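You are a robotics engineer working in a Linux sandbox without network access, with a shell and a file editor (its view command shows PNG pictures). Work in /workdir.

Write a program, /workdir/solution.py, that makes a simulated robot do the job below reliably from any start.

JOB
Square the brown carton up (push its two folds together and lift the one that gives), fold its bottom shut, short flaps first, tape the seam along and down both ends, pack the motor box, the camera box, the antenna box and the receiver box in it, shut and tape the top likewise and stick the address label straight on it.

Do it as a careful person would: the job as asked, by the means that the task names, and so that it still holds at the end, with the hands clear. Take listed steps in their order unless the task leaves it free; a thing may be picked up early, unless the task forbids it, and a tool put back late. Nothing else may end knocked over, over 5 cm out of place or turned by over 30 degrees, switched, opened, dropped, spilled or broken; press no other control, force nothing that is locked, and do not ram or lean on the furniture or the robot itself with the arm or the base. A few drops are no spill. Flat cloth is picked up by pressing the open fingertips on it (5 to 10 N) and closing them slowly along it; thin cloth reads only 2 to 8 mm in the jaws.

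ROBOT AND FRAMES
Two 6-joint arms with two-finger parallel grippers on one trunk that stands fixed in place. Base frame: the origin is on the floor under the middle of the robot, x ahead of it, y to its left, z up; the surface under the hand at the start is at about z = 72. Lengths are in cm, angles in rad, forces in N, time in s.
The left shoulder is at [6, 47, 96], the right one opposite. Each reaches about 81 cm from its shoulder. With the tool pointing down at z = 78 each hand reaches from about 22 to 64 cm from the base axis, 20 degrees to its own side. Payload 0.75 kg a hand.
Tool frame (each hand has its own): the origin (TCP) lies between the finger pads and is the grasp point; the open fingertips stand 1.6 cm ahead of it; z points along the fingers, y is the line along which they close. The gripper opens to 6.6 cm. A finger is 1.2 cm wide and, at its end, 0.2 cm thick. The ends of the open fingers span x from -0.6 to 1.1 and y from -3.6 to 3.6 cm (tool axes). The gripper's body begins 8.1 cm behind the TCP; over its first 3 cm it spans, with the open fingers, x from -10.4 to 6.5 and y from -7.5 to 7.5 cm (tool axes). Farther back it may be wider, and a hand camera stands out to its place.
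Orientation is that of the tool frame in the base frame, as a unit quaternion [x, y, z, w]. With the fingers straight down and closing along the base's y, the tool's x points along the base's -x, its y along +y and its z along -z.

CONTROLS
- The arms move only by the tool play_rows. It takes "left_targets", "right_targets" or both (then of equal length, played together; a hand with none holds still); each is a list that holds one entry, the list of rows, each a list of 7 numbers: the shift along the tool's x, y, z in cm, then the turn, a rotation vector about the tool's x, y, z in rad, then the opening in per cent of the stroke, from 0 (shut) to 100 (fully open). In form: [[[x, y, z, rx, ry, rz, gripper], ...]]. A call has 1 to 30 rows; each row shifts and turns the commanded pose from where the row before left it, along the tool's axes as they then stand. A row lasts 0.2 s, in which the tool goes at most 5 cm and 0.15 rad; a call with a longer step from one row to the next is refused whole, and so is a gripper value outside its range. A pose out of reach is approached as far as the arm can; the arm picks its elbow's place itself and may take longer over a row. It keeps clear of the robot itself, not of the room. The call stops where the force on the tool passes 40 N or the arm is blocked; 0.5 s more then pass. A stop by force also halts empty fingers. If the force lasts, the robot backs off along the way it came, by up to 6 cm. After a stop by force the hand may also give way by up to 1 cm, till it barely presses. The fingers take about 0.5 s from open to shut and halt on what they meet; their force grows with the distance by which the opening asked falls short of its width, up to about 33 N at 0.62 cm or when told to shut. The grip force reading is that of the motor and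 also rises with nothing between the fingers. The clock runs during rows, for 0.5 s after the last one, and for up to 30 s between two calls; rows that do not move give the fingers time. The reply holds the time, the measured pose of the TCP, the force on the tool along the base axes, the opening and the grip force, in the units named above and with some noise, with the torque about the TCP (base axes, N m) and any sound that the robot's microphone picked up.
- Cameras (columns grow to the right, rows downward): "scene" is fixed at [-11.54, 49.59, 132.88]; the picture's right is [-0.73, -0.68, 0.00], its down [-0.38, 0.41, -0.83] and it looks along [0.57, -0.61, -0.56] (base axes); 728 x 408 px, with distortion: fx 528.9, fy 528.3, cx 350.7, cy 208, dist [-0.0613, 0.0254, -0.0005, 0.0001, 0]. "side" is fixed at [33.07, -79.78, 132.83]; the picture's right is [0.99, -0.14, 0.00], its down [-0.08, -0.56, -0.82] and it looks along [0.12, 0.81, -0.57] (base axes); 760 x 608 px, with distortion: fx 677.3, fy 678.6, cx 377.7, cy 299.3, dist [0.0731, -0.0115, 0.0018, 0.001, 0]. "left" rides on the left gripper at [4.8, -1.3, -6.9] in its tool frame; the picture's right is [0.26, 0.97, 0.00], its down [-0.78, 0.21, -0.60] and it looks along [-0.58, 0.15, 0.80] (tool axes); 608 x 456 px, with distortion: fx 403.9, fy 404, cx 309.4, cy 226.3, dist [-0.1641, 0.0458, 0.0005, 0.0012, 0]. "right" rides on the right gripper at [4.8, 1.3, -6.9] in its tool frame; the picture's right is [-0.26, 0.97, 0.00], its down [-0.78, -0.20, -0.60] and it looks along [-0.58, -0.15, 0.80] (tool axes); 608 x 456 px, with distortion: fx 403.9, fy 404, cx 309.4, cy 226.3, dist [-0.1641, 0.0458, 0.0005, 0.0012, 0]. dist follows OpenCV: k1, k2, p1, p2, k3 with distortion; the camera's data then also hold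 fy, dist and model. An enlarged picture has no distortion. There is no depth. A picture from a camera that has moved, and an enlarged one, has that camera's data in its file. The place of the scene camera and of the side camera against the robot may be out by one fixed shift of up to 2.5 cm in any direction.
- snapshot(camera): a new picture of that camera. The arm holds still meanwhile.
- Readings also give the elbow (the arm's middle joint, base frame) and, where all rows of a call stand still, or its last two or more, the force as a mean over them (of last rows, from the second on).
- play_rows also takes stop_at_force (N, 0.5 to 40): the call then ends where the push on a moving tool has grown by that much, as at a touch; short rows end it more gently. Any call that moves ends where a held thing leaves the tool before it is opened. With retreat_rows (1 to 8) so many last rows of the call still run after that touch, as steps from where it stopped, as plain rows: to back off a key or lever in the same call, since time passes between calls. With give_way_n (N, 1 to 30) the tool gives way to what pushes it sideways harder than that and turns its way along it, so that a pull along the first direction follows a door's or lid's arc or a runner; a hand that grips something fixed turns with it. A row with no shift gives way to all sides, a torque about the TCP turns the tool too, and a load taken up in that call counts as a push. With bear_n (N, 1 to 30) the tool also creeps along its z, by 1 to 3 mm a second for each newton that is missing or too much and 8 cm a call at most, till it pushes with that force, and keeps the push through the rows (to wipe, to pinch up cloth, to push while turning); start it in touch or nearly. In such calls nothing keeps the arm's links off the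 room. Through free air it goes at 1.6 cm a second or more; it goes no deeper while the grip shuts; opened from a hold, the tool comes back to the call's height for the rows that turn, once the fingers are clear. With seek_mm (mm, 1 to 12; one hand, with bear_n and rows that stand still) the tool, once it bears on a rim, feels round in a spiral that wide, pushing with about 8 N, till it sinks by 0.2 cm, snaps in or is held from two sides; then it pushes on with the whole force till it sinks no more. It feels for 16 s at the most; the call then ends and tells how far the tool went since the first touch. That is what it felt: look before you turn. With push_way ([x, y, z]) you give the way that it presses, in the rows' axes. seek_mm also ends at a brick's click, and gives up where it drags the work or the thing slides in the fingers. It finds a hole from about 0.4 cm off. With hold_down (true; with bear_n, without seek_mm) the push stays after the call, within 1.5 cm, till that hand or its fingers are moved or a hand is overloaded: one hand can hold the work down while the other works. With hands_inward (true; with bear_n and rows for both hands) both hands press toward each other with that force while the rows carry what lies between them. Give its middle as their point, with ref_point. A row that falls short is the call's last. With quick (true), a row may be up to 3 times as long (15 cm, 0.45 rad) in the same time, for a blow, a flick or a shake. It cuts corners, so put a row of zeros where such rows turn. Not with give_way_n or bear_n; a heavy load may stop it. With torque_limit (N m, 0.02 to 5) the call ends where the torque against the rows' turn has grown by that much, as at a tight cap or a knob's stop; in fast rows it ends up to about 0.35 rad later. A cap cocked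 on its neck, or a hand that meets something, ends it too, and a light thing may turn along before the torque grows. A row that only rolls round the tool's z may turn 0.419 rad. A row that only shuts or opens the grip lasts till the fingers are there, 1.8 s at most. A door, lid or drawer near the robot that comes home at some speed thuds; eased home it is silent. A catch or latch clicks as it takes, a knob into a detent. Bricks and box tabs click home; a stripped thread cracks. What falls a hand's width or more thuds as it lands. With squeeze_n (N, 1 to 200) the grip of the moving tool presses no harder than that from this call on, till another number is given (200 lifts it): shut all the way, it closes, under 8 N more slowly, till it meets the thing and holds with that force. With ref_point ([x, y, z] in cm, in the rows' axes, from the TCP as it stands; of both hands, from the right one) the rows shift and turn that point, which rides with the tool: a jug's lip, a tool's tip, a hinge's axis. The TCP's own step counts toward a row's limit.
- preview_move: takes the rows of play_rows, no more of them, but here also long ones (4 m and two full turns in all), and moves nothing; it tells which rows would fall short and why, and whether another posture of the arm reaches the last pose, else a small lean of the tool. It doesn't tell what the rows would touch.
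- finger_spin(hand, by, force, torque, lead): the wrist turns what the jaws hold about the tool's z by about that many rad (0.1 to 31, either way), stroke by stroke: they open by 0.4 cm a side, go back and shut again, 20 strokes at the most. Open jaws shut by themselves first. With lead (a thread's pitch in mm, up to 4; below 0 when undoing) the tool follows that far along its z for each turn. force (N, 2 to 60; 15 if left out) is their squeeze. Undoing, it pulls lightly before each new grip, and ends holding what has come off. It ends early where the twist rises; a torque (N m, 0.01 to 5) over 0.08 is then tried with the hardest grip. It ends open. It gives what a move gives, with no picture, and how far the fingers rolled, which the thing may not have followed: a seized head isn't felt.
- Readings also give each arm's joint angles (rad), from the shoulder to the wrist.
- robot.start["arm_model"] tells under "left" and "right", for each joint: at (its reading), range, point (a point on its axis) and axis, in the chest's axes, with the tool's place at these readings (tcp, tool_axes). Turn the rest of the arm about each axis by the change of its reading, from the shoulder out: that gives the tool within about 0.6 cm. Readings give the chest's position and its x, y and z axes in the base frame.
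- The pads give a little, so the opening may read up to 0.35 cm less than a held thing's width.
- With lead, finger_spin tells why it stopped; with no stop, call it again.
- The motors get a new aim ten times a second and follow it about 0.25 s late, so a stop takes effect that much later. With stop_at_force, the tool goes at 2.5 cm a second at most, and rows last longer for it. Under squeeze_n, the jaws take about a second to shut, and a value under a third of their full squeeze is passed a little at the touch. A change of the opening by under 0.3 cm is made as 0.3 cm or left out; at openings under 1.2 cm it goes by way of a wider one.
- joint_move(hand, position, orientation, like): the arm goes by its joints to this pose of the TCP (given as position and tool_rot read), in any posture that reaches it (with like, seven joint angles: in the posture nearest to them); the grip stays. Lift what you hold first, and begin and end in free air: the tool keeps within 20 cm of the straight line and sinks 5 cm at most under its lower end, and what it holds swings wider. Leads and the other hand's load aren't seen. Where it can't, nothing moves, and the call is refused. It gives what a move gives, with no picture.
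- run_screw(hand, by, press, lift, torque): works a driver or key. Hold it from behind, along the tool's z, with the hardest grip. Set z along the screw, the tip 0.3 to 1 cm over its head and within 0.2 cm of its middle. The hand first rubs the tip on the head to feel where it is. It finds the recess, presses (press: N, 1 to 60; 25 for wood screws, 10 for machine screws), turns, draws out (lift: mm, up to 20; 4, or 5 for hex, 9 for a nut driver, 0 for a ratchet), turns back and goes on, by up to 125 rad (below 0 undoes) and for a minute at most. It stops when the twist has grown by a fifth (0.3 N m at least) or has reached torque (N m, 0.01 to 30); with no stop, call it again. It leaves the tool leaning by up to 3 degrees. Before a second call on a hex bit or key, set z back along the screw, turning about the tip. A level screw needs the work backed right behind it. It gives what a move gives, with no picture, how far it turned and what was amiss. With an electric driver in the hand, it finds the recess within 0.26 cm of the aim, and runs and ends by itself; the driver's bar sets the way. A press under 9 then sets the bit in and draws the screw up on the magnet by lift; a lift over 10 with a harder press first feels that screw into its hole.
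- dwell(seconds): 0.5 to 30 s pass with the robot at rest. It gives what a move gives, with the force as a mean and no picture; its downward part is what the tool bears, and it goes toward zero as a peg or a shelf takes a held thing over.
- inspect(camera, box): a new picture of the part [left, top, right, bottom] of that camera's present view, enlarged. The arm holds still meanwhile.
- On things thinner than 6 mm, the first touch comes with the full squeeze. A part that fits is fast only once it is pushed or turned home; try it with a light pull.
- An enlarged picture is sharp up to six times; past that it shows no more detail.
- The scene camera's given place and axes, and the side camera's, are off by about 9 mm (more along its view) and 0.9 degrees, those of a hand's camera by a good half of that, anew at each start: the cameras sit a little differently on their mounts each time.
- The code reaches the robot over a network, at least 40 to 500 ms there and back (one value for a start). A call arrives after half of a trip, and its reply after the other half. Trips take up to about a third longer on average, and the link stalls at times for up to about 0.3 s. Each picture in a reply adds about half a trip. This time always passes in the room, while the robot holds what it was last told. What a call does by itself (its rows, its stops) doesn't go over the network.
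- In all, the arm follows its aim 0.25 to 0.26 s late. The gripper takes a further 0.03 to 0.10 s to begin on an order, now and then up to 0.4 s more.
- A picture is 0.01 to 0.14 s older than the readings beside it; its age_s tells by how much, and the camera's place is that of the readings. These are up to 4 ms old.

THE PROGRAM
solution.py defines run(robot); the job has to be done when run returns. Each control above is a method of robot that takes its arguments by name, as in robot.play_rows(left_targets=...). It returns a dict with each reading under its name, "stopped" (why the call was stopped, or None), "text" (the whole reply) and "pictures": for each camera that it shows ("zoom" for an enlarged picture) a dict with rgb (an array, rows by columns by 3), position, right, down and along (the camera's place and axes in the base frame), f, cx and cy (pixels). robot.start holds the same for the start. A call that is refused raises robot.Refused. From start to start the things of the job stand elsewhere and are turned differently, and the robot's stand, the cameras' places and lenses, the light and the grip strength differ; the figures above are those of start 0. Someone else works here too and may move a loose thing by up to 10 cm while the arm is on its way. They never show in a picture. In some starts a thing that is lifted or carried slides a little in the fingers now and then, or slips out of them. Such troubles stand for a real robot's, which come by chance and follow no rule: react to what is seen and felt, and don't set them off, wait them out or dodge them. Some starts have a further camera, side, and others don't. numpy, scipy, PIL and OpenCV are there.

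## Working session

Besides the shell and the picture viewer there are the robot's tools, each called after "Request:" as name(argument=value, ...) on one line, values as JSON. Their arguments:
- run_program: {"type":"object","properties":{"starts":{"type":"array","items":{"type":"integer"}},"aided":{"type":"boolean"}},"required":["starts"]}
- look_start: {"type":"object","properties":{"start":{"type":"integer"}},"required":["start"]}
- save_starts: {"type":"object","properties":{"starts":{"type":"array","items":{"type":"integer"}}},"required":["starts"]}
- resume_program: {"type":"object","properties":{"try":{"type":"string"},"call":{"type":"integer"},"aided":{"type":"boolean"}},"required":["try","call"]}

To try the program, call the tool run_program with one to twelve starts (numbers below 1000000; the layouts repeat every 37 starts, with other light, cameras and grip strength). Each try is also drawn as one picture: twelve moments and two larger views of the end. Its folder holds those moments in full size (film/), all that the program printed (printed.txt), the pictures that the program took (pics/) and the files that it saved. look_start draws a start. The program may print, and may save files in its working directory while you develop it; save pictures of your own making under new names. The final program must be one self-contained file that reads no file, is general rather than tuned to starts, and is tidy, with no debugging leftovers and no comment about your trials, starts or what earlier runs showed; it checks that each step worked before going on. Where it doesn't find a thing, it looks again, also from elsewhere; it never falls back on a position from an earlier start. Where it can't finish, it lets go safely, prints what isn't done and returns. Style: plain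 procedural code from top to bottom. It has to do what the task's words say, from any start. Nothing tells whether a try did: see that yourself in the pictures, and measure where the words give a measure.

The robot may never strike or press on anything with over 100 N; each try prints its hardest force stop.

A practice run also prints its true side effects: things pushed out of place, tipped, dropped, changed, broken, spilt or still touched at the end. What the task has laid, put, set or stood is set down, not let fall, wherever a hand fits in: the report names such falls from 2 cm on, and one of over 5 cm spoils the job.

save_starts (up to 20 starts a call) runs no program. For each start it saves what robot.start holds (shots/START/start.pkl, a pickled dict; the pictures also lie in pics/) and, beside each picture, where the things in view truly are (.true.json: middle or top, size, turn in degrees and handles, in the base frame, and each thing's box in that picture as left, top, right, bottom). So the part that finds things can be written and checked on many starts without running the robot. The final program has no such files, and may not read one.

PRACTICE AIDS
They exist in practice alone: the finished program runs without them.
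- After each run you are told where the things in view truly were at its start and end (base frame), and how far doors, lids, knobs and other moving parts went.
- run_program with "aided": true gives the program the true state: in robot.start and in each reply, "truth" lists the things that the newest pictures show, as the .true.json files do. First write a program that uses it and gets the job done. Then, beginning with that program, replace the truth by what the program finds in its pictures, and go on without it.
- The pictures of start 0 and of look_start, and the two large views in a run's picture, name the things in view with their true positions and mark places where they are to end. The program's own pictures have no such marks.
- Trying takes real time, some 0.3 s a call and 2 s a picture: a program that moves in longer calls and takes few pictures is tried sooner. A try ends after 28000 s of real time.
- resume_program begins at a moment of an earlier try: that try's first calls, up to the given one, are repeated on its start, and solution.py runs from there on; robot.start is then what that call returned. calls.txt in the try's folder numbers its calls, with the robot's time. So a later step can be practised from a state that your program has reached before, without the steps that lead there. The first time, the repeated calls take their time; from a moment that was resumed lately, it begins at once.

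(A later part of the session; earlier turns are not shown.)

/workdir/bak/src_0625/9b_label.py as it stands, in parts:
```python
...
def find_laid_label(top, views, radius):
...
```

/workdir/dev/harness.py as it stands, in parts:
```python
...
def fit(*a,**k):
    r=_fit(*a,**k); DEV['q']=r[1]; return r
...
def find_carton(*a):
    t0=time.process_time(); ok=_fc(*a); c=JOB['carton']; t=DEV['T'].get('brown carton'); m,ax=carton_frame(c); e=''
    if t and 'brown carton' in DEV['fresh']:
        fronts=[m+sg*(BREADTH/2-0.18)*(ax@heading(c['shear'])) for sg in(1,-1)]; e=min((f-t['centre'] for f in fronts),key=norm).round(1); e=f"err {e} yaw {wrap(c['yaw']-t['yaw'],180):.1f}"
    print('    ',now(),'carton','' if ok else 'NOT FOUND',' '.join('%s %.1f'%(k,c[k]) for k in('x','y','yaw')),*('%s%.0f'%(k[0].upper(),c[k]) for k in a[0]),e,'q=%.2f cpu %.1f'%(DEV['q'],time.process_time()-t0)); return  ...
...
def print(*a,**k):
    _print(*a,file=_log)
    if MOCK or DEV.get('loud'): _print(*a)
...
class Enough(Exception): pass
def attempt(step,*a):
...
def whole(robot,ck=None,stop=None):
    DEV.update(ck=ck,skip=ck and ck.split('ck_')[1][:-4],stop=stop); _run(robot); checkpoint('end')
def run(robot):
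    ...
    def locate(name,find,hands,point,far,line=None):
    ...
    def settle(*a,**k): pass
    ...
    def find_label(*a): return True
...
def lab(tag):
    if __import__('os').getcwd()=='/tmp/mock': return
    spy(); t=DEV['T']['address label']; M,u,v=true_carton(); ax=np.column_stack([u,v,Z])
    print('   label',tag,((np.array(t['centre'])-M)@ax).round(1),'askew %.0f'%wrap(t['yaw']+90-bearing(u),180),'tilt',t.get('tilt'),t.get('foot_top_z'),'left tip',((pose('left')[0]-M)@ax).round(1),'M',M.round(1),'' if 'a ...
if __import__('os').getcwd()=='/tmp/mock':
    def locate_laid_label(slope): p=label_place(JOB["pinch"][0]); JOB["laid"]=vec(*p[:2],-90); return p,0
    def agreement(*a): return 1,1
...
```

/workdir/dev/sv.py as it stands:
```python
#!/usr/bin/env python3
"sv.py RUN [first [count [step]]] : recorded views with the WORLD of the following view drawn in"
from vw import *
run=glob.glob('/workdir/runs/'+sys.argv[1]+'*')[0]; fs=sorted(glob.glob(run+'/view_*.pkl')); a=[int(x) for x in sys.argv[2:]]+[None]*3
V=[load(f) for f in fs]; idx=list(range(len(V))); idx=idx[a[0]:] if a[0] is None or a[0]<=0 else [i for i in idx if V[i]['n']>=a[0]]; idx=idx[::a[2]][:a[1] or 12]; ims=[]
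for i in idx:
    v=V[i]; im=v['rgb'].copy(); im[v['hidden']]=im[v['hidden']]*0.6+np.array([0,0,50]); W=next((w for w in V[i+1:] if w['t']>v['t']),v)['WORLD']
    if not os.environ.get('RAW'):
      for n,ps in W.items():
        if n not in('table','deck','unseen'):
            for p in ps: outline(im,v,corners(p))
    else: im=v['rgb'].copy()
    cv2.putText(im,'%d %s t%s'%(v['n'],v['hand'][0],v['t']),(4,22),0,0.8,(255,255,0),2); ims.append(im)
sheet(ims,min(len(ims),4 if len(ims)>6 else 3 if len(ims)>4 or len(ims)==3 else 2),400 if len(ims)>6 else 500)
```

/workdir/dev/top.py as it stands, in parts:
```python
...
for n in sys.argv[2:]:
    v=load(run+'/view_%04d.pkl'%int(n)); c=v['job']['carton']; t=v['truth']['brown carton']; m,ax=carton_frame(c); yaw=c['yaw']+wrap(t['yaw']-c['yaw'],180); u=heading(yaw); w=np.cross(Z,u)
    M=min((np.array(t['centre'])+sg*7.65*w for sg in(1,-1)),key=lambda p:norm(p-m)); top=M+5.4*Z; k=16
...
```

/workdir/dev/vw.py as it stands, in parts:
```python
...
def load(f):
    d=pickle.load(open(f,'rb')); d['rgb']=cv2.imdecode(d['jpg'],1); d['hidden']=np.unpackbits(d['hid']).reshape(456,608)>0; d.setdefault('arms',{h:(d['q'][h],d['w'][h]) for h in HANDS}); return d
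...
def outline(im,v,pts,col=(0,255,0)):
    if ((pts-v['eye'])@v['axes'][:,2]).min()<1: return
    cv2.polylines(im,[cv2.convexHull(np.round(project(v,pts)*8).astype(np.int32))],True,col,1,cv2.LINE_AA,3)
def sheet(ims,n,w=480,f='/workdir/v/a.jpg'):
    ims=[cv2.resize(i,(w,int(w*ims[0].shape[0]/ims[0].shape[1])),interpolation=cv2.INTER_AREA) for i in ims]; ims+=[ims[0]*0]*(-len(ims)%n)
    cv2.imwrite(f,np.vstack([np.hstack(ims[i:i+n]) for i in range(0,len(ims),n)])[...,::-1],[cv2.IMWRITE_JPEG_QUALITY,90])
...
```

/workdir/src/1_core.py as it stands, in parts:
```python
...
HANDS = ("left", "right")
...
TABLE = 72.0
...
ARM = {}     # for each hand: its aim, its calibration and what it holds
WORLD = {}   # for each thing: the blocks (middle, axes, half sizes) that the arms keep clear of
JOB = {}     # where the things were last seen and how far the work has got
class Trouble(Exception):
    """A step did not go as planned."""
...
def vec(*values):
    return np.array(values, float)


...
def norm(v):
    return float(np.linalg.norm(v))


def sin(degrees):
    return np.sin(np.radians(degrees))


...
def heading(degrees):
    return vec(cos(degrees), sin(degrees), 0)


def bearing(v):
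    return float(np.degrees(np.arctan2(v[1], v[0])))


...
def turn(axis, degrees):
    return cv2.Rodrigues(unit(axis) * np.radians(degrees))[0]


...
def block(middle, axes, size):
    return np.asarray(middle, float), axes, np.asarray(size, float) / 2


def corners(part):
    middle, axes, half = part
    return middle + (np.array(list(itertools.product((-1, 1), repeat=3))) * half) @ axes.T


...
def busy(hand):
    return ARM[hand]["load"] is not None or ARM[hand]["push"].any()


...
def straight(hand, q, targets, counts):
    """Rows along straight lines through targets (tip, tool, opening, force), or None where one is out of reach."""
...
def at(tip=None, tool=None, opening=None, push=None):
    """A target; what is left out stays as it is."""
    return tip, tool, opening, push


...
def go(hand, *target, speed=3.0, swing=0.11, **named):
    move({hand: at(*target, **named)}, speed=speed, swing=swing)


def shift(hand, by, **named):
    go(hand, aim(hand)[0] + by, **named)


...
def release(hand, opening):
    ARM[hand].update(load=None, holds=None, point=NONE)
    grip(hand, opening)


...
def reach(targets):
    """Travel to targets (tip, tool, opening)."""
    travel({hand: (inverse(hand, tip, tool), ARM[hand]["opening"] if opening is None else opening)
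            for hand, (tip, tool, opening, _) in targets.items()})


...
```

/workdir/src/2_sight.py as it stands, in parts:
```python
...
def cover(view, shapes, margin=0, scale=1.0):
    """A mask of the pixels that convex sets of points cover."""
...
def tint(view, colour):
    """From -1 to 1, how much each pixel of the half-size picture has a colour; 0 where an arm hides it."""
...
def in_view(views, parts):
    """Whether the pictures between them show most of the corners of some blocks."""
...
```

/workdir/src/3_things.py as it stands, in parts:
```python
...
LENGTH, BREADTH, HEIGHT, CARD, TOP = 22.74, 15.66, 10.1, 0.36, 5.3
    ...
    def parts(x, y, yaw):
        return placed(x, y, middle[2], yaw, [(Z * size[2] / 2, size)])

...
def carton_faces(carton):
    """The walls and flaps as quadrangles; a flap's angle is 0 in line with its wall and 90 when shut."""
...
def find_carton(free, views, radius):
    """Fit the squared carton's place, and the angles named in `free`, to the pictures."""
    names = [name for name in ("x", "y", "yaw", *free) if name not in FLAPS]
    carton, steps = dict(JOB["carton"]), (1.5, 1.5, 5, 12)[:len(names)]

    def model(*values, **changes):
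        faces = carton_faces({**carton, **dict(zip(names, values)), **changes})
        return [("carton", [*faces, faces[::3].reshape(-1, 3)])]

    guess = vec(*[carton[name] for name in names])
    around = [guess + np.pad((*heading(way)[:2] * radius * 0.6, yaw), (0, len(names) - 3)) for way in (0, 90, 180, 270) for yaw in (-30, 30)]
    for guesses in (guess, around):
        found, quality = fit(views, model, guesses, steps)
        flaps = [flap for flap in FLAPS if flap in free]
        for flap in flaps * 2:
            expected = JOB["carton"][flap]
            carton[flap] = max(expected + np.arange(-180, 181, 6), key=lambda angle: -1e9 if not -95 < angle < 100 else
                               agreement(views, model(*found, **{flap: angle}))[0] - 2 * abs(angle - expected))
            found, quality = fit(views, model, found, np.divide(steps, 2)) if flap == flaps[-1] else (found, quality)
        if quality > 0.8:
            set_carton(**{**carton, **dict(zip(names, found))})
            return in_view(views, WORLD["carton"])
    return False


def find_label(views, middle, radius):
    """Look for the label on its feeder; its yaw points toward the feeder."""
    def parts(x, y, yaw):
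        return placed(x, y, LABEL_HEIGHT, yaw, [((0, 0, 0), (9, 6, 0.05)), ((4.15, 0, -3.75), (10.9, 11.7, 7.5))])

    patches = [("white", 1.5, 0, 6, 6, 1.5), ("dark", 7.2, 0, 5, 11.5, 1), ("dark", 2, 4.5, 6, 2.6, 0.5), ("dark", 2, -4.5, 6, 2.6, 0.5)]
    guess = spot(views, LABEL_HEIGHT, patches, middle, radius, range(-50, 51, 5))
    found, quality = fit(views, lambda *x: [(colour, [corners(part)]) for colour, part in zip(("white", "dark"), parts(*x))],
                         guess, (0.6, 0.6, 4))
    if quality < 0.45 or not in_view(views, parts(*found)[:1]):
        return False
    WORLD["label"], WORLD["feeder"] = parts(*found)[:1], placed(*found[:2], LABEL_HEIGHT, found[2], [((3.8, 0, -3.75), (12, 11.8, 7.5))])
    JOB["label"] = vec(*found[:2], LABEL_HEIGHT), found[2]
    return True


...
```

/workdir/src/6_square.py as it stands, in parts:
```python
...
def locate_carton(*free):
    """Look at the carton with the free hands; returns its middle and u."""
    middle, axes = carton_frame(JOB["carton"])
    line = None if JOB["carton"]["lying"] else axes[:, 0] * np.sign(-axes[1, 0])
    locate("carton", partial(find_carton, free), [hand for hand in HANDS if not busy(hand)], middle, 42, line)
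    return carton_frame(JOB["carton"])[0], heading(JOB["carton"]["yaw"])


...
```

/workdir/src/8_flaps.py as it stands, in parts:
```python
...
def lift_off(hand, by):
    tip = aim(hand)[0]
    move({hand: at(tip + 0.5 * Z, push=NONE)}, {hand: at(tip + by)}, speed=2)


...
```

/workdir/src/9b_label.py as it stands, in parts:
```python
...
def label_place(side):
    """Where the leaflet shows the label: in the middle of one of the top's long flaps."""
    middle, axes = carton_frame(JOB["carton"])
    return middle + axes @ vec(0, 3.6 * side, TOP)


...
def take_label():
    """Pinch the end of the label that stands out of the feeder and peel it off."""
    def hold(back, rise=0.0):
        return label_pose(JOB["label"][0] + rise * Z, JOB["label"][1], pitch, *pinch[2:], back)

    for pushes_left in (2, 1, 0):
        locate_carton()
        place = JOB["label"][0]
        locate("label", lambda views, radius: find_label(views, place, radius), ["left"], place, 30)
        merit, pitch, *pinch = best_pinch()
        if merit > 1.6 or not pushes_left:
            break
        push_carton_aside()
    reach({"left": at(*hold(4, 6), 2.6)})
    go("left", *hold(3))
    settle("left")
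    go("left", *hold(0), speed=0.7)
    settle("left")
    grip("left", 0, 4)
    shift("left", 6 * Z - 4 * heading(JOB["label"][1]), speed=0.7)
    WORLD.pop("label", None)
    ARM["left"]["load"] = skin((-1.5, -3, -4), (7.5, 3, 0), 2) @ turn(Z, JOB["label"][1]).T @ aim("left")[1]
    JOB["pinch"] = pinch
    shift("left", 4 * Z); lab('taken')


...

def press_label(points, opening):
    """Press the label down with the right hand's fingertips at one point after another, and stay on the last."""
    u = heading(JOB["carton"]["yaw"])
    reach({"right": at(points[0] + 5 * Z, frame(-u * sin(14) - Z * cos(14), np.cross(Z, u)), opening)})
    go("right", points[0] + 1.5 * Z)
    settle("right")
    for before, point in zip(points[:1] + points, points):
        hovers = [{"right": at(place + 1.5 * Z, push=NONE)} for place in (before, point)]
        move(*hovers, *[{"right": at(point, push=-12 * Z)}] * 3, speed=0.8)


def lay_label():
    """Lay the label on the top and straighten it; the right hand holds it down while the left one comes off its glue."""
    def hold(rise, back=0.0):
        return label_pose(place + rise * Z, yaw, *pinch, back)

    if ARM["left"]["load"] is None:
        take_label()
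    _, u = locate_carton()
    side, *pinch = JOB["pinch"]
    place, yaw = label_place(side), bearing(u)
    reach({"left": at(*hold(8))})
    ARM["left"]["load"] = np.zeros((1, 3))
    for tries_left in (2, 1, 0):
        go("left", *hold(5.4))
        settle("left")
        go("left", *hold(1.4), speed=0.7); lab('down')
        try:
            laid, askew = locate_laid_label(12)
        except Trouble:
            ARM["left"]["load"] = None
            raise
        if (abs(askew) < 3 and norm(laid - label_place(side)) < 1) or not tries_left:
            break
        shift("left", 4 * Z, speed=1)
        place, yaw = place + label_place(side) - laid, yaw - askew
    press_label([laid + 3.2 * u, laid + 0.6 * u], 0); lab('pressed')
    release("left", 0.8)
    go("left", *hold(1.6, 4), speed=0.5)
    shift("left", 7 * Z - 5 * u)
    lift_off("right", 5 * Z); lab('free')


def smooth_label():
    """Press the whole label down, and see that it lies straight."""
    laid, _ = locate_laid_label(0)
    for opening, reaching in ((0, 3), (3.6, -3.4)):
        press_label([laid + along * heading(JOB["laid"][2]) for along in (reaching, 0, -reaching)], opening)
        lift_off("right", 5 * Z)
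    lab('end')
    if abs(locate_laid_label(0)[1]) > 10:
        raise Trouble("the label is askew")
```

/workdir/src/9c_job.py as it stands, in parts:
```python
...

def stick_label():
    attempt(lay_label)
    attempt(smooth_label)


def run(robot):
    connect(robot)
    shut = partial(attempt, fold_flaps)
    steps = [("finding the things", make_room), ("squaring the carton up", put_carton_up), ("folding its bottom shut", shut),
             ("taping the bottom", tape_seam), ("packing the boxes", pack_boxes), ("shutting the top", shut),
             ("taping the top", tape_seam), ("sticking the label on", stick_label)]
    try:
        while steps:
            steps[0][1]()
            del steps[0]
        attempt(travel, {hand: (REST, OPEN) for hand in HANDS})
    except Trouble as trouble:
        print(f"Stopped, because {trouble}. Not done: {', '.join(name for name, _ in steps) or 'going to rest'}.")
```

```bash
cd /workdir && head -32 runs/102_start0/log.txt; cd dev; RAW=1 python3 sv.py 102 0 12
```

```text
     1083.8 carton  x 39.3 y -9.2 yaw -92.7 err [-0.1  0.4  0. ] yaw -0.7 q=0.87 cpu 0.3
     1087.8 label err [-0.4  0.7] yaw 1.7 q=0.92 cpu 0.2 
   pinch (2.01, 13, -1, 25, -20, -1)
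   label taken [-21.7  12.   10.7] askew -64 tilt 21 [86.4, 89.4] left tip [-20.7   8.9  11.9] M [39.5 -9.6 77.2] 
     1112.1 carton  x 39.4 y -8.8 yaw -92.8 err [-0.1  0.7  0. ] yaw -0.8 q=0.90 cpu 0.2
   label down [-0.6 -3.6  6.2] askew -3 tilt 8 [82.4, 84.4] left tip [-4.2 -3.8  6.7] M [39.5 -9.6 77.2] 
     1127.6 carton NOT FOUND x 39.4 y -8.8 yaw -92.8 err [-0.1  0.7  0. ] yaw -0.8 q=0.66 cpu 0.5
     1132.7 carton NOT FOUND x 39.4 y -8.8 yaw -92.8 err [-0.2  0.8  0. ] yaw -0.8 q=0.61 cpu 1.2
     1135.2 carton NOT FOUND x 39.4 y -8.8 yaw -92.8 err [-0.2  0.8  0. ] yaw -0.8 q=0.61 cpu 1.1
     1137.4 carton NOT FOUND x 39.4 y -8.8 yaw -92.8 err [-0.2  0.8  0. ] yaw -0.8 q=0.60 cpu 0.9
TROUBLE 1137.4 call 681 lay_label:1908 > locate_laid_label:1876 > locate:979 the label is not to be seen
   at t=1137.4 l p=[35.8 -5.3 83.8] p-aim=[-0.18  0.05 -0.19] lag=[ -2  -2   1   9  -3 -16] F=[-5.  6.  4.] w=0.03
   at t=1137.4 r p=[ 20.3 -18.4 114.6] p-aim=[-0.38 -0.47  0.48] lag=[ -4  34 -18   4  12  -1] F=[-1. -1. -6.] w=6.58
lay label: the label is not to be seen
     1147.5 carton  x 40.3 y -3.4 yaw -107.9 err [-0.1  0.9  0. ] yaw 1.1 q=0.88 cpu 0.3
     1151.5 label err [23.   9.3] yaw 158.1 q=0.48 cpu 0.2 
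   pinch (-98.69, 13, -1, 25, 0, 1)
     1165.4 carton  x 38.1 y -7.7 yaw -109.0 err [-0.1  0.9  0. ] yaw 1.0 q=0.88 cpu 0.2
     1168.3 label err [30.6 15.1] yaw 157.3 q=0.63 cpu 0.2 
   pinch (-98.69, 13, -1, 25, 0, 1)
     1180.8 carton  x 36.0 y -11.9 yaw -110.5 err [-0.1  0.8  0. ] yaw 0.5 q=0.88 cpu 0.3
     1183.7 find_label label NOT FOUND q=0.25
     1186.6 find_label label NOT FOUND q=0.35
     1188.1 find_label label NOT FOUND q=0.35
     1189.4 find_label label NOT FOUND q=0.35
TROUBLE 1189.4 call 710 lay_label:1897 > take_label:1843 > locate:979 the label is not to be seen
   at t=1189.4 l p=[47.9  8.3 98.6] p-aim=[ 0.04 -0.22  0.04] lag=[ 0  2 -5  9 13 -3] F=[ 2. -3.  3.] w=6.61
   at t=1189.4 r p=[ 36.7 -39.4 106.4] p-aim=[ 0.21 -0.19  0.19] lag=[ 9  5 -1 -2 11 -1] F=[-7. -2. -5.] w=6.58
lay label: the label is not to be seen
     1198.8 carton  x 36.0 y -12.0 yaw -110.2 err [-0.1  0.8  0. ] yaw 0.8 q=0.88 cpu 0.2
     1201.7 find_label label NOT FOUND q=0.28
     1204.4 find_label label NOT FOUND q=0.71
```

View /workdir/v/a.jpg

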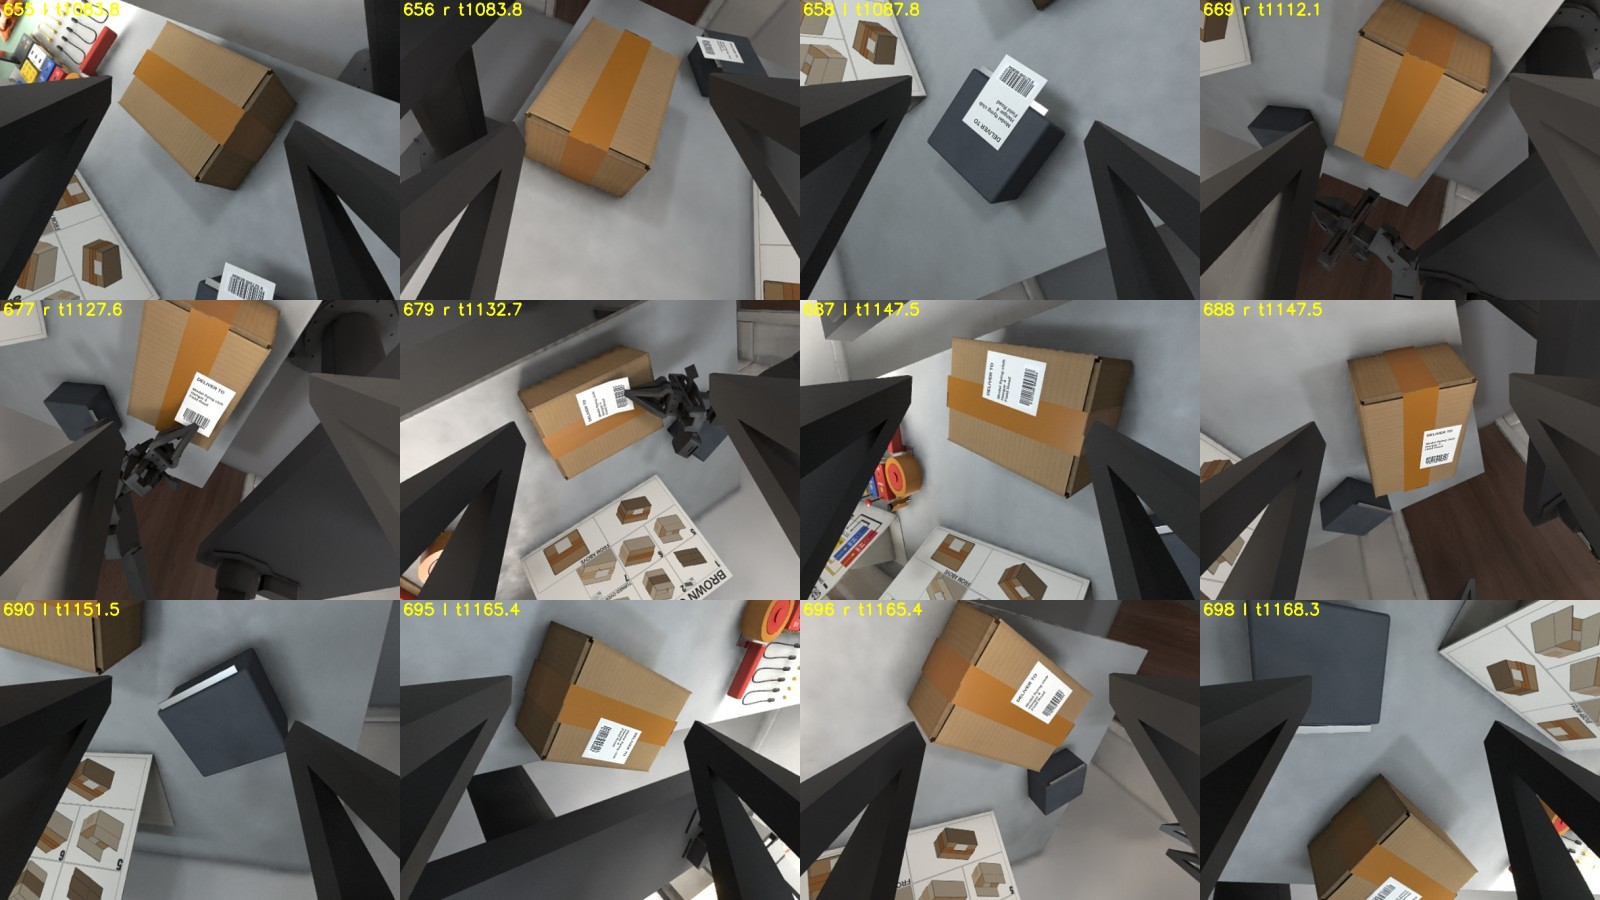

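```bash
cd /workdir/dev && cat vw.py ld.py | head -50
```

```text
from ld import *
import os
def load(f):
    d=pickle.load(open(f,'rb')); d['rgb']=cv2.imdecode(d['jpg'],1); d['hidden']=np.unpackbits(d['hid']).reshape(456,608)>0; d.setdefault('arms',{h:(d['q'][h],d['w'][h]) for h in HANDS}); return d
def start_of(run): return int(run.rstrip('/').split('start')[-1])
def surveyed(run,redo=False):
    run='/workdir/runs/'+run; V=[load(f) for f in sorted(glob.glob(run+'/view_*.pkl'))][:16]
    c=pickle.load(open(run+'/ck_survey.pkl','rb')); ARM.update(c['ARM']); LINK['reply']=c['reply']; WORLD.clear()
    if redo or not os.path.exists(run+'/cal.pkl'):
        P=calibrate(V); pickle.dump((P,{h:(ARM[h]['offset'],ARM[h]['mount'],ARM[h]['white']) for h in HANDS}),open(run+'/cal.pkl','wb'))
    P,cal=pickle.load(open(run+'/cal.pkl','rb'))
    for h in HANDS: ARM[h]['offset'],ARM[h]['mount'],ARM[h]['white']=cal[h]
    for v in V: place(v,*cal[v['hand']][:2]); hide_arms(v,14)
    T=dict(c['T']); T.update({k:v for k,v in things(start_of(run)%37).items() if k not in T})
    return V,P,T
def tblock(t): return block(t['centre'],turn(Z,t['yaw']),t['size'])
def outline(im,v,pts,col=(0,255,0)):
    if ((pts-v['eye'])@v['axes'][:,2]).min()<1: return
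    cv2.polylines(im,[cv2.convexHull(np.round(project(v,pts)*8).astype(np.int32))],True,col,1,cv2.LINE_AA,3)
def sheet(ims,n,w=480,f='/workdir/v/a.jpg'):
    ims=[cv2.resize(i,(w,int(w*ims[0].shape[0]/ims[0].shape[1])),interpolation=cv2.INTER_AREA) for i in ims]; ims+=[ims[0]*0]*(-len(ims)%n)
    cv2.imwrite(f,np.vstack([np.hstack(ims[i:i+n]) for i in range(0,len(ims),n)])[...,::-1],[cv2.IMWRITE_JPEG_QUALITY,90])
RUNS=[os.path.basename(os.path.dirname(f)) for f in sorted(glob.glob('/workdir/runs/*/ck_survey.pkl'))]
"load the sources as one namespace: from ld import *"
import glob,pickle,json,sys,time
for _f in sorted(glob.glob('/workdir/src/[0-9]*.py')): exec(compile(open(_f).read(),_f,'exec'),globals())
np.set_printoptions(precision=2,suppress=True,linewidth=200)
def things(s):
    T={}
    for f in sorted(glob.glob(f'/workdir/shots/{s}/pics/*.true.json')):
        for t in json.load(open(f))['things']: T[t['name']]=t
    return T
class Still:
    def __init__(s,r): s.start=r
    def snapshot(s,camera): return s.start
def plates(c):
    out=[]
    for f in carton_faces(c):
        a,b=f[1]-f[0],f[3]-f[0]; ax=np.column_stack([unit(a),unit(b),unit(np.cross(a,b))]); out.append(block(f.mean(0),ax,(norm(a),norm(b),0.36)))
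    return out
PN=['Nw','Nf','Nu','Rw','Rf','Ru','Fw','Ff','Fu','Lw','Lf','Lu']; BN=['f-','f+','rail','lens','D405','wrist','arm','load']
def touch(hand,tip,tool,opening,c,skip=1.5):
    ARM.setdefault(hand,dict(load=None)); q=inverse(hand,tip,tool)
    if q is None: return 'None'
    best=[]
    for n,part in zip(BN,body(hand,q,opening)):
        if n[0]=='f': part=part[(tip-part)@tool[:,2]>skip]
        best+=[(distance(part,p).min(),n,m) for p,m in zip(plates(c),PN)]
    f=min(b for b in best if b[1][0]=='f'); r=min(b for b in best if b[1][0]!='f')
    return 'e%.2f q6 %.1f %s/%s %.1f %s/%s %.1f'%(ease(hand,q),q[5],f[1],f[2],f[0],r[1],r[2],r[0])
```

```bash
cd /workdir/dev && cat > tv.py <<'E'
#!/usr/bin/env python3
"tv.py RUN colour n.. : views with the tint map and the carton model that followed"
from vw import *
run=glob.glob('/workdir/runs/'+sys.argv[1]+'*')[0]; fs=sorted(glob.glob(run+'/view_*.pkl')); ims=[]
for n in sys.argv[3:]:
    i=fs.index(run+'/view_%04d.pkl'%int(n)); v=load(fs[i]); ARM.update(v['ARM']); nx=next((w for w in map(load,fs[i+1:]) if w['t']>v['t']),v)
    t=cv2.resize(tint(v,sys.argv[2]),(608,456),interpolation=cv2.INTER_NEAREST); m=np.dstack([127+127*t]*3).astype('u1'); im=v['rgb'].copy()
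    if 'carton' in nx['job']:
        for f in carton_faces(nx['job']['carton']): outline(m,v,f,(255,0,0)); outline(im,v,f)
    cv2.putText(im,n,(4,22),0,0.8,(255,255,0),2); ims+=[im,m]
sheet(ims,4 if len(ims)>2 else 2,400 if len(ims)>2 else 608)
E
python3 tv.py 102 carton 655 656 669 677
```

```text
(no output)
```

View /workdir/v/a.jpg

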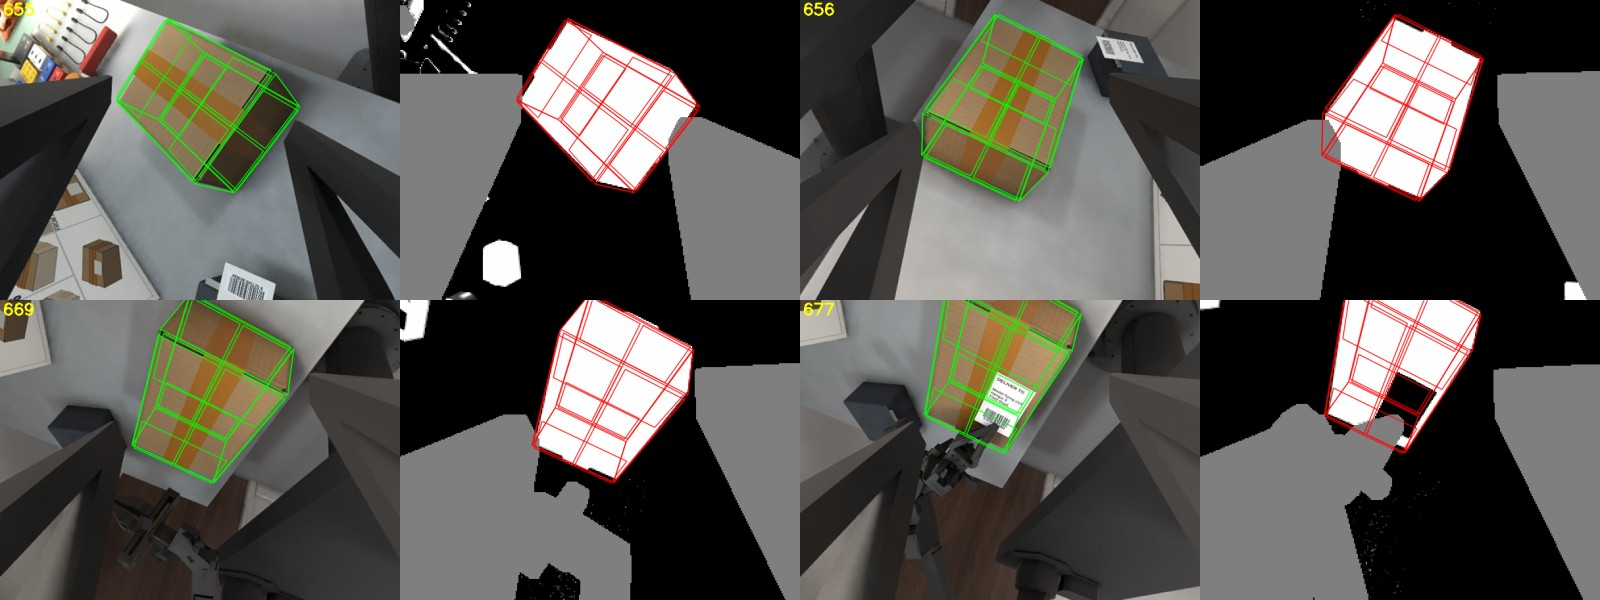

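```bash
cd /workdir && python3 - <<'E'
p='src/9b_label.py'; s=open(p).read()
a=s.index('def locate_laid_label'); b=s.index('def press_label')
s=s[:a]+'''def find_laid_label(slope, views, radius):
    """Fit the carton and the label on it to the same pictures; the label's left end is raised by a slope."""
    def sheet(x, y, yaw):
        return corners(block((x, y, TABLE + HEIGHT + CARD + 4.5 * sin(slope)), turn(Z, yaw) @ turn(Y, slope), (9, 6, 0.05)))

    patch = sheet(*label_place(JOB["pinch"][0])[:2], JOB["carton"]["yaw"])
    if not find_carton((), [{**view, "hidden": view["hidden"] | cover(view, [patch], 10)} for view in views], radius):
        return False
    place, yaw, top = label_place(JOB["pinch"][0]), JOB["carton"]["yaw"], corners(WORLD["carton"][0])[1::2]
    found, _ = fit(views, lambda *x: [("white", [sheet(*x)]), ("brown", [top])], (*place[:2], yaw), (1, 1, 6))
    total, count = agreement(views, [("white", [sheet(*found)])])
    JOB["laid"] = vec(*found[:2], place[2]), found[2] - yaw
    print('   laid', JOB['laid'][0] - place, JOB['laid'][1], total / (count + 100))
    return total > 0.2 * (count + 100) and norm(JOB["laid"][0] - place) < 3.5


def sees_laid_label(slope):
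    try:
        locate("label", partial(find_laid_label, slope), [hand for hand in HANDS if not busy(hand)], label_place(JOB["pinch"][0]), 40, -Y)
    except Trouble:
        return False
    return True


'''+s[b:]
a=s.index('    if ARM["left"]["load"] is None:\n        take_label()'); 
s=s[:a]+'''    _, u = locate_carton()
    side, *pinch = JOB["pinch"]
    place, yaw = label_place(side), bearing(u)
    reach({"left": at(*hold(8))})
    ARM["left"]["load"] = np.zeros((1, 3))
    for tries_left in (2, 1, 0):
        go("left", *hold(5.4))
        settle("left")
        go("left", *hold(1.4), speed=0.7); lab('down')
        laid, askew = JOB["laid"] if sees_laid_label(12) else (label_place(side), 0)
        if (abs(askew) < 3 and norm(laid - label_place(side)) < 1) or not tries_left:
            break
        shift("left", 4 * Z, speed=1)
        place, yaw = place + label_place(side) - laid, yaw - askew
    press_label([laid + 3.2 * u, laid + 0.6 * u], 0); lab('pressed')
    release("left", 0.8)
    go("left", *hold(1.6, 4), speed=0.5)
    shift("left", 7 * Z - 5 * u)
    lift_off("right", 5 * Z); lab('free')


def stick_label():
    """Bring the label onto the carton, press all of it down, and see that it lies straight."""
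    if not busy("left") and not ("pinch" in JOB and sees_laid_label(0)):
        take_label()
    if busy("left"):
        lay_label()
    if not sees_laid_label(0):
        raise Trouble("the label is not on the carton")
    laid, way = JOB["laid"][0], heading(JOB["carton"]["yaw"] + JOB["laid"][1])
    for opening, end in ((0, 3), (3.6, -3.4)):
        press_label([laid + along * way for along in (end, 0, -end)], opening)
        lift_off("right", 5 * Z)
    lab('end')
    if not sees_laid_label(0) or abs(JOB["laid"][1]) > 10:
        raise Trouble("the label does not lie straight on the carton")
'''
s=s.replace('find_label(views, place, radius), ["left"]','find_label(views, place, radius, 0.8), ["left"]')
open(p,'w').write(s)
p='src/3_things.py'; s=open(p).read()
s=s.replace('def find_label(views, middle, radius):','def find_label(views, middle, radius, least=0.45):').replace('if quality < 0.45 or not in_view(views, parts(*found)[:1]):','if quality < least or not in_view(views, parts(*found)[:1]):')
open(p,'w').write(s)
p='src/9c_job.py'; s=open(p).read()
s=s.replace('''def stick_label():
    attempt(lay_label)
    attempt(smooth_label)


''','').replace('("sticking the label on", stick_label)','("sticking the label on", partial(attempt, stick_label))')
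open(p,'w').write(s)
p='dev/harness.py'; s=open(p).read()
import re
s=re.sub(r'    def locate_laid_label.*\n','    def sees_laid_label(slope): JOB["laid"]=label_place(JOB["pinch"][0]),0; return True\n',s)
open(p,'w').write(s)
E
cp runs/098_start0/ck_lay_label1.pkl runs/098_start0/ck_stick_label1.pkl
LOUD=1 dev/r 098_start0/ck_stick_label1.pkl && python3 dev/mock.py 0 098_start0/ck_stick_label1.pkl | tail -3; dev/r 098_start0/ck_stick_label1.pkl
```

```text
06:31:09

END look_round1 t 1107.5 calls 661 real 1
MOCK OK 8 calls 1107.5 s
06:31:11
```

Request:
resume_program(try="098_start0", call=653, aided=true)

```text
start 0: the program ran to its end; ended at 1296 s after 128 calls; force stops 0; side effects: none; picture: runs/103_start0/film.png
truly, at the start (base frame, cm): brown carton middle [44.3, -10.8, 72.2], turned -108.0 degrees; motor box middle [37.4, 23.9, 74.0], turned 157.0 degrees; brown carton inside top [40.1, -9.4, 79.8], turned -108.0 degrees; camera box middle [31.3, 6.9, 73.8], turned 117.0 degrees; antenna box middle [46.6, 22.0, 73.4], turned -79.0 degrees; receiver box middle [41.0, 9.2, 73.2], turned 88.0 degrees; address label middle [56.1, 13.2, 79.5], turned -66.0 degrees; label feeder middle [59.6, 14.8, 75.7], turned -66.0 degrees; brown carton left bottom flap middle [37.3, -4.9, 72.8], turned to 0.0 degrees (shut 90.0, open 0.0); brown carton back bottom flap middle [31.3, -22.4, 73.1], turned to 0.0 degrees (shut 90.0, open 0.0); brown carton front bottom flap middle [35.9, -8.1, 72.2], turned to 0.0 degrees (shut 90.0, open 0.0); brown carton back wall middle [39.8, -25.1, 73.1], turned to 178.0 degrees (shut 90.0, open 0.0); brown carton right bottom flap middle [30.6, -25.8, 72.4], turned to -0.0 degrees (shut 90.0, open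 0.0); brown carton left wall middle [45.4, -7.5, 72.8], turned to 2.0 degrees (shut 90.0, open 0.0); brown carton right wall middle [38.7, -28.4, 72.4], turned to 2.0 degrees (shut 90.0, open 0.0); brown carton back top flap middle [48.2, -27.8, 73.1], turned to 0.0 degrees (shut 90.0, open 0.0)
truly, at the end (base frame, cm): brown carton middle [47.1, -9.9, 77.2], turned -92.0 degrees; address label middle [56.1, 13.2, 79.5], turned -66.0 degrees; brown carton right top flap middle [39.1, -17.1, 81.7], turned to 92.9 degrees (shut 90.0, open 0.0); brown carton front top flap middle [43.3, -9.8, 82.3], turned to 90.5 degrees (shut 90.0, open 0.0); brown carton back top flap middle [35.6, -9.7, 82.3], turned to 90.5 degrees (shut 90.0, open 0.0); brown carton right wall middle [39.0, -20.9, 77.2], turned to 89.0 degrees (shut 90.0, open 0.0); brown carton left top flap middle [39.8, -2.3, 81.5], turned to 95.9 degrees (shut 90.0, open 0.0); brown carton back wall middle [31.8, -9.5, 77.2], turned to 91.0 degrees (shut 90.0, open 0.0); brown carton left wall middle [39.9, 1.4, 77.2], turned to 89.0 degrees (shut 90.0, open 0.0)
truly, parts that move: brown carton left bottom flap turns from 90 (shut) to 0 (open) degrees: 0 at the start, 0 to 0 on the way, 0 at the end; brown carton back bottom flap turns from 90 (shut) to 0 (open) degrees: 0 at the start, 0 to 90.1 on the way, 90.1 at the end; brown carton front bottom flap turns from 90 (shut) to 0 (open) degrees: 0 at the start, 0 to 90.1 on the way, 90.1 at the end; brown carton back wall turns from 90 (shut) to 0 (open) degrees: 178 at the start, 91 to 178 on the way, 91 at the end; brown carton right bottom flap turns from 90 (shut) to 0 (open) degrees: -0 at the start, -0 to -0 on the way, -0 at the end; brown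 carton left wall turns from 90 (shut) to 0 (open) degrees: 2 at the start, 2 to 89 on the way, 89 at the end; brown carton right wall turns from 90 (shut) to 0 (open) degrees: 2 at the start, 2 to 89 on the way, 89 at the end; brown carton back top flap turns from 90 (shut) to 0 (open) degrees: 0 at the start, 0 to 90.5 on the way, 90.5 at the end
END look_round1 t 1296.1 calls 781 real 175 
 look_round1@681 locate: the flat carton is not to be seen 
 look_round1@713 locate: the flat carton is not to be seen 
 look_round1@745 locate: the flat carton is not to be seen 
 look_round1@777 locate: the flat carton is not to be seen
```

```bash
cd /workdir && cat runs/103_start0/log.txt
```

```text
CHECKPOINT look_round1 call 653 t=1079.5 real=0
     1109.5 label err [-0.5  0.8] yaw 1.3 q=0.88 cpu 0.5 
     1109.5 gun err [0.4 0.7] yaw 0.7 q=0.84 cpu 0.5 (old)
     1109.5 find_flat_carton flat carton NOT FOUND q=0.26
TROUBLE 1128.9 call 681 look_round:1000 > locate:979 the flat carton is not to be seen
   at t=1128.9 l p=[ 36.6  39.1 106.3] p-aim=[ 0.09 -0.07  0.1 ] lag=[  5   4  -3 -10  10  14] F=[ 3. -1. -1.] w=6.61
   at t=1128.9 r p=[ 47.3 -10.4 101. ] p-aim=[-0.07  0.02  0.12] lag=[ -2  13 -19   3  16   2] F=[-7. -6. -2.] w=6.58
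look round: the flat carton is not to be seen
     1164.3 label err [-0.5  0.8] yaw 1.6 q=0.87 cpu 0.5 
     1164.3 gun err [0.3 0.7] yaw 0.7 q=0.83 cpu 0.5 (old)
     1164.3 find_flat_carton flat carton NOT FOUND q=0.26
TROUBLE 1183.6 call 713 look_round:1000 > locate:979 the flat carton is not to be seen
   at t=1183.6 l p=[ 36.6  39.1 106.2] p-aim=[ 0.06 -0.07 -0.  ] lag=[ 0  2 -3 -3  7  6] F=[ 2. -0. -4.] w=6.61
   at t=1183.6 r p=[ 47.2 -10.3 101.3] p-aim=[-0.1   0.09  0.3 ] lag=[-3  8 -5  2  6 -5] F=[-5. -4. -1.] w=6.58
look round: the flat carton is not to be seen
     1219.1 label err [-0.5  0.7] yaw 1.5 q=0.87 cpu 0.4 
     1219.1 gun err [0.3 0.6] yaw 1.0 q=0.84 cpu 0.4 (old)
     1219.1 find_flat_carton flat carton NOT FOUND q=0.26
TROUBLE 1237.4 call 745 look_round:1000 > locate:979 the flat carton is not to be seen
   at t=1237.4 l p=[ 36.6  39.2 106.2] p-aim=[0.06 0.04 0.07] lag=[ 7  5 -4 -8  9  7] F=[ 4. -1. -1.] w=6.61
   at t=1237.4 r p=[ 47.  -10.3 101.5] p-aim=[-0.17  0.13  0.28] lag=[ -5  11 -10   4   9  -9] F=[-4. -3. -0.] w=6.58
look round: the flat carton is not to be seen
     1272.6 label err [-0.4  0.8] yaw 1.4 q=0.87 cpu 0.4 
     1272.6 gun err [0.4 0.7] yaw 1.0 q=0.83 cpu 0.4 (old)
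     1272.6 find_flat_carton flat carton NOT FOUND q=0.26
TROUBLE 1290.6 call 777 look_round:1000 > locate:979 the flat carton is not to be seen
   at t=1290.6 l p=[ 36.5  39.1 106.2] p-aim=[-0.03 -0.09 -0.01] lag=[ 0  7 -9 -4 12  2] F=[ 2. -1. -4.] w=6.61
   at t=1290.6 r p=[ 47.  -10.2 101.3] p-aim=[-0.22  0.2   0.16] lag=[-6  5 -4  0  4 -6] F=[-4. -2.  0.] w=6.58
look round: the flat carton is not to be seen
   carton [47.1, -9.9, 77.2] -92.0 90 Bt=90.5 Ft=90.5 Lt=95.9 Rt=92.9
Stopped, because the flat carton is not to be seen. Not done: finding the things, squaring the carton up, folding its bottom shut, taping the bottom, packing the boxes, shutting the top, taping the top, sticking the label on.
CHECKPOINT end call 781 t=1296.1 real=175
```

```bash
cd /workdir && sed -i "s#ck.split('ck_')\[1\]#ck.split('/ck_')[1]#" dev/harness.py && LOUD=1 dev/r 098_start0/ck_stick_label1.pkl && python3 dev/mock.py 0 098_start0/ck_stick_label1.pkl | tail -3; dev/r 098_start0/ck_stick_label1.pkl
```

```text
06:34:53
CHECKPOINT end call 689 t=1178.1 real=1
END travel1 t 1178.1 calls 689 real 1
MOCK OK 36 calls 1178.1 s
06:34:55
```

Request:
resume_program(try="098_start0", call=653, aided=true)

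```text
start 0: the program ran to its end; ended at 1203 s after 64 calls; force stops 0; side effects: none; picture: runs/104_start0/film.png
truly, at the start (base frame, cm): brown carton middle [44.3, -10.8, 72.2], turned -108.0 degrees; motor box middle [37.4, 23.9, 74.0], turned 157.0 degrees; brown carton inside top [40.1, -9.4, 79.8], turned -108.0 degrees; camera box middle [31.3, 6.9, 73.8], turned 117.0 degrees; antenna box middle [46.6, 22.0, 73.4], turned -79.0 degrees; receiver box middle [41.0, 9.2, 73.2], turned 88.0 degrees; address label middle [56.1, 13.2, 79.5], turned -66.0 degrees; label feeder middle [59.6, 14.8, 75.7], turned -66.0 degrees; brown carton left bottom flap middle [37.3, -4.9, 72.8], turned to 0.0 degrees (shut 90.0, open 0.0); brown carton back bottom flap middle [31.3, -22.4, 73.1], turned to 0.0 degrees (shut 90.0, open 0.0); brown carton front bottom flap middle [35.9, -8.1, 72.2], turned to 0.0 degrees (shut 90.0, open 0.0); brown carton back wall middle [39.8, -25.1, 73.1], turned to 178.0 degrees (shut 90.0, open 0.0); brown carton right bottom flap middle [30.6, -25.8, 72.4], turned to -0.0 degrees (shut 90.0, open 0.0); brown carton left wall middle [45.4, -7.5, 72.8], turned to 2.0 degrees (shut 90.0, open 0.0); brown carton right wall middle [38.7, -28.4, 72.4], turned to 2.0 degrees (shut 90.0, open 0.0); brown carton back top flap middle [48.2, -27.8, 73.1], turned to 0.0 degrees (shut 90.0, open 0.0)
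truly, at the end (base frame, cm): brown carton middle [47.3, -9.8, 77.2], turned -92.0 degrees; address label middle [36.1, -8.5, 82.5], turned 176.0 degrees; brown carton right top flap middle [39.2, -16.9, 81.8], turned to 91.6 degrees (shut 90.0, open 0.0); brown carton right wall middle [39.1, -20.7, 77.2], turned to 89.1 degrees (shut 90.0, open 0.0); red tape gun middle [51.1, -50.2, 74.9], turned -6.0 degrees; brown carton back top flap middle [35.7, -9.5, 82.3], turned to 90.4 degrees (shut 90.0, open 0.0); brown carton front top flap middle [43.5, -9.6, 82.3], turned to 90.4 degrees (shut 90.0, open 0.0); brown carton back wall middle [31.9, -9.3, 77.2], turned to 90.9 degrees (shut 90.0, open 0.0)
truly, parts that move: brown carton left bottom flap turns from 90 (shut) to 0 (open) degrees: 0 at the start, 0 to 0 on the way, 0 at the end; brown carton back bottom flap turns from 90 (shut) to 0 (open) degrees: 0 at the start, 0 to 0 on the way, 0 at the end; brown carton front bottom flap turns from 90 (shut) to 0 (open) degrees: 0 at the start, 0 to 0 on the way, 0 at the end; brown carton back wall turns from 90 (shut) to 0 (open) degrees: 178 at the start, 90.9 to 178 on the way, 90.9 at the end; brown carton right bottom flap turns from 90 (shut) to 0 (open) degrees: -0 at the start, -0 to -0 on the way, -0 at the end; brown carton left wall turns from 90 (shut) to 0 (open) degrees: 2 at the start, 2 to 89.1 on the way, 89.1 at the end; brown carton right wall turns from 90 (shut) to 0 (open) degrees: 2 at the start, 2 to 89.1 on the way, 89.1 at the end; brown carton back top flap turns from 90 (shut) to 0 (open) degrees: 0 at the start, 0 to 90.5 on the way, 90.4 at the end
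END travel1 t 1202.9 calls 717 real 98
```

```bash
cd /workdir && cat runs/104_start0/log.txt
```

```text
     1083.3 carton  x 39.4 y -9.1 yaw -91.7 err [-0.1  0.6  0. ] yaw 0.3 q=0.88 cpu 0.1
     1087.0 label err [-0.4  0.7] yaw 1.7 q=0.93 cpu 0.1 
   pinch (2.01, 13, -1, 25, -20, -1)
   label taken [-21.8  12.1  10.7] askew -64 tilt 21 [86.4, 89.4] left tip [-20.9   9.1  12. ] M [39.5 -9.6 77.2] 
     1111.0 carton  x 39.2 y -8.7 yaw -91.9 err [-0.2  1.   0. ] yaw 0.1 q=0.90 cpu 0.1
   label down [-0.7 -3.6  6.3] askew -2 tilt 12 [82.4, 84.6] left tip [-4.3 -3.9  6.8] M [39.5 -9.6 77.2] 
     1126.2 carton NOT FOUND x 39.1 y -10.3 yaw -89.7 err [-0.3 -0.4  0. ] yaw 2.3 q=0.90 cpu 0.1
     1130.1 carton NOT FOUND x 39.6 y -9.0 yaw -91.8 err [0.2 0.7 0. ] yaw 0.2 q=0.83 cpu 0.1
     1131.3 carton NOT FOUND x 39.6 y -9.0 yaw -91.8 err [0.2 0.7 0. ] yaw 0.2 q=0.85 cpu 0.1
     1132.4 carton NOT FOUND x 39.6 y -9.0 yaw -91.8 err [0.2 0.7 0. ] yaw 0.2 q=0.85 cpu 0.1
   label pressed [-0.8 -3.6  6.2] askew -2 tilt 12 [82.4, 84.4] left tip [-4.3 -3.8  6.7] M [39.5 -9.7 77.2] 
   label free [-0.9 -3.6  5.3] askew -2 tilt 0 [82.4, 82.6] left tip [-13.   -2.7  13.5] M [39.6 -9.6 77.2] 
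     1157.2 carton  x 39.4 y -9.0 yaw -91.4 err [-0.1  0.8  0. ] yaw 0.6 q=0.84 cpu 0.2
   laid [-0.09  0.73  0.  ] -2.1781181032149135 0.8584866274855012
   label end [-0.9 -3.6  5.3] askew -2 tilt 0 [82.4, 82.5] left tip [-21.1  -4.   27.8] M [39.7 -9.5 77.2] 
     1199.5 carton  x 39.5 y -8.9 yaw -91.8 err [-0.1  0.6  0. ] yaw 0.2 q=0.85 cpu 0.1
   laid [-0.04  0.85  0.  ] -0.6651466615906969 0.8639294362207602
   carton [47.3, -9.8, 77.2] -92.0 90 Bt=90.4 Ft=90.4 Lt=95.8 Rt=91.6
CHECKPOINT travel1 call 716 t=1199.5 real=96
   carton [47.3, -9.8, 77.2] -92.0 90 Bt=90.4 Ft=90.4 Lt~95.8 Rt=91.6
CHECKPOINT end call 717 t=1202.9 real=98
```

```bash
cd /workdir && python3 - <<'E'
p='src/9b_label.py'; s=open(p).read()
s=s.replace('''    """Fit the carton and the label on it to the same pictures; the label's left end is raised by a slope."""''','''    """Find the label on the carton, and by what angle it is askew; its left end is raised by a slope."""''')
s=s.replace('''    if not find_carton((), [{**view''','''    if not busy("left") and not find_carton((), [{**view''')
s=s.replace('(abs(askew) < 3 and norm(laid - label_place(side)) < 1)','(abs(askew) < 4 and norm(laid - label_place(side)) < 1.4)')
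open(p,'w').write(s)
E
sed -i 's/if quality > 0.8:/if quality > 0.77:/' src/3_things.py; dev/r; cp -r src bak/src_0640
```

```text
06:37:44
```

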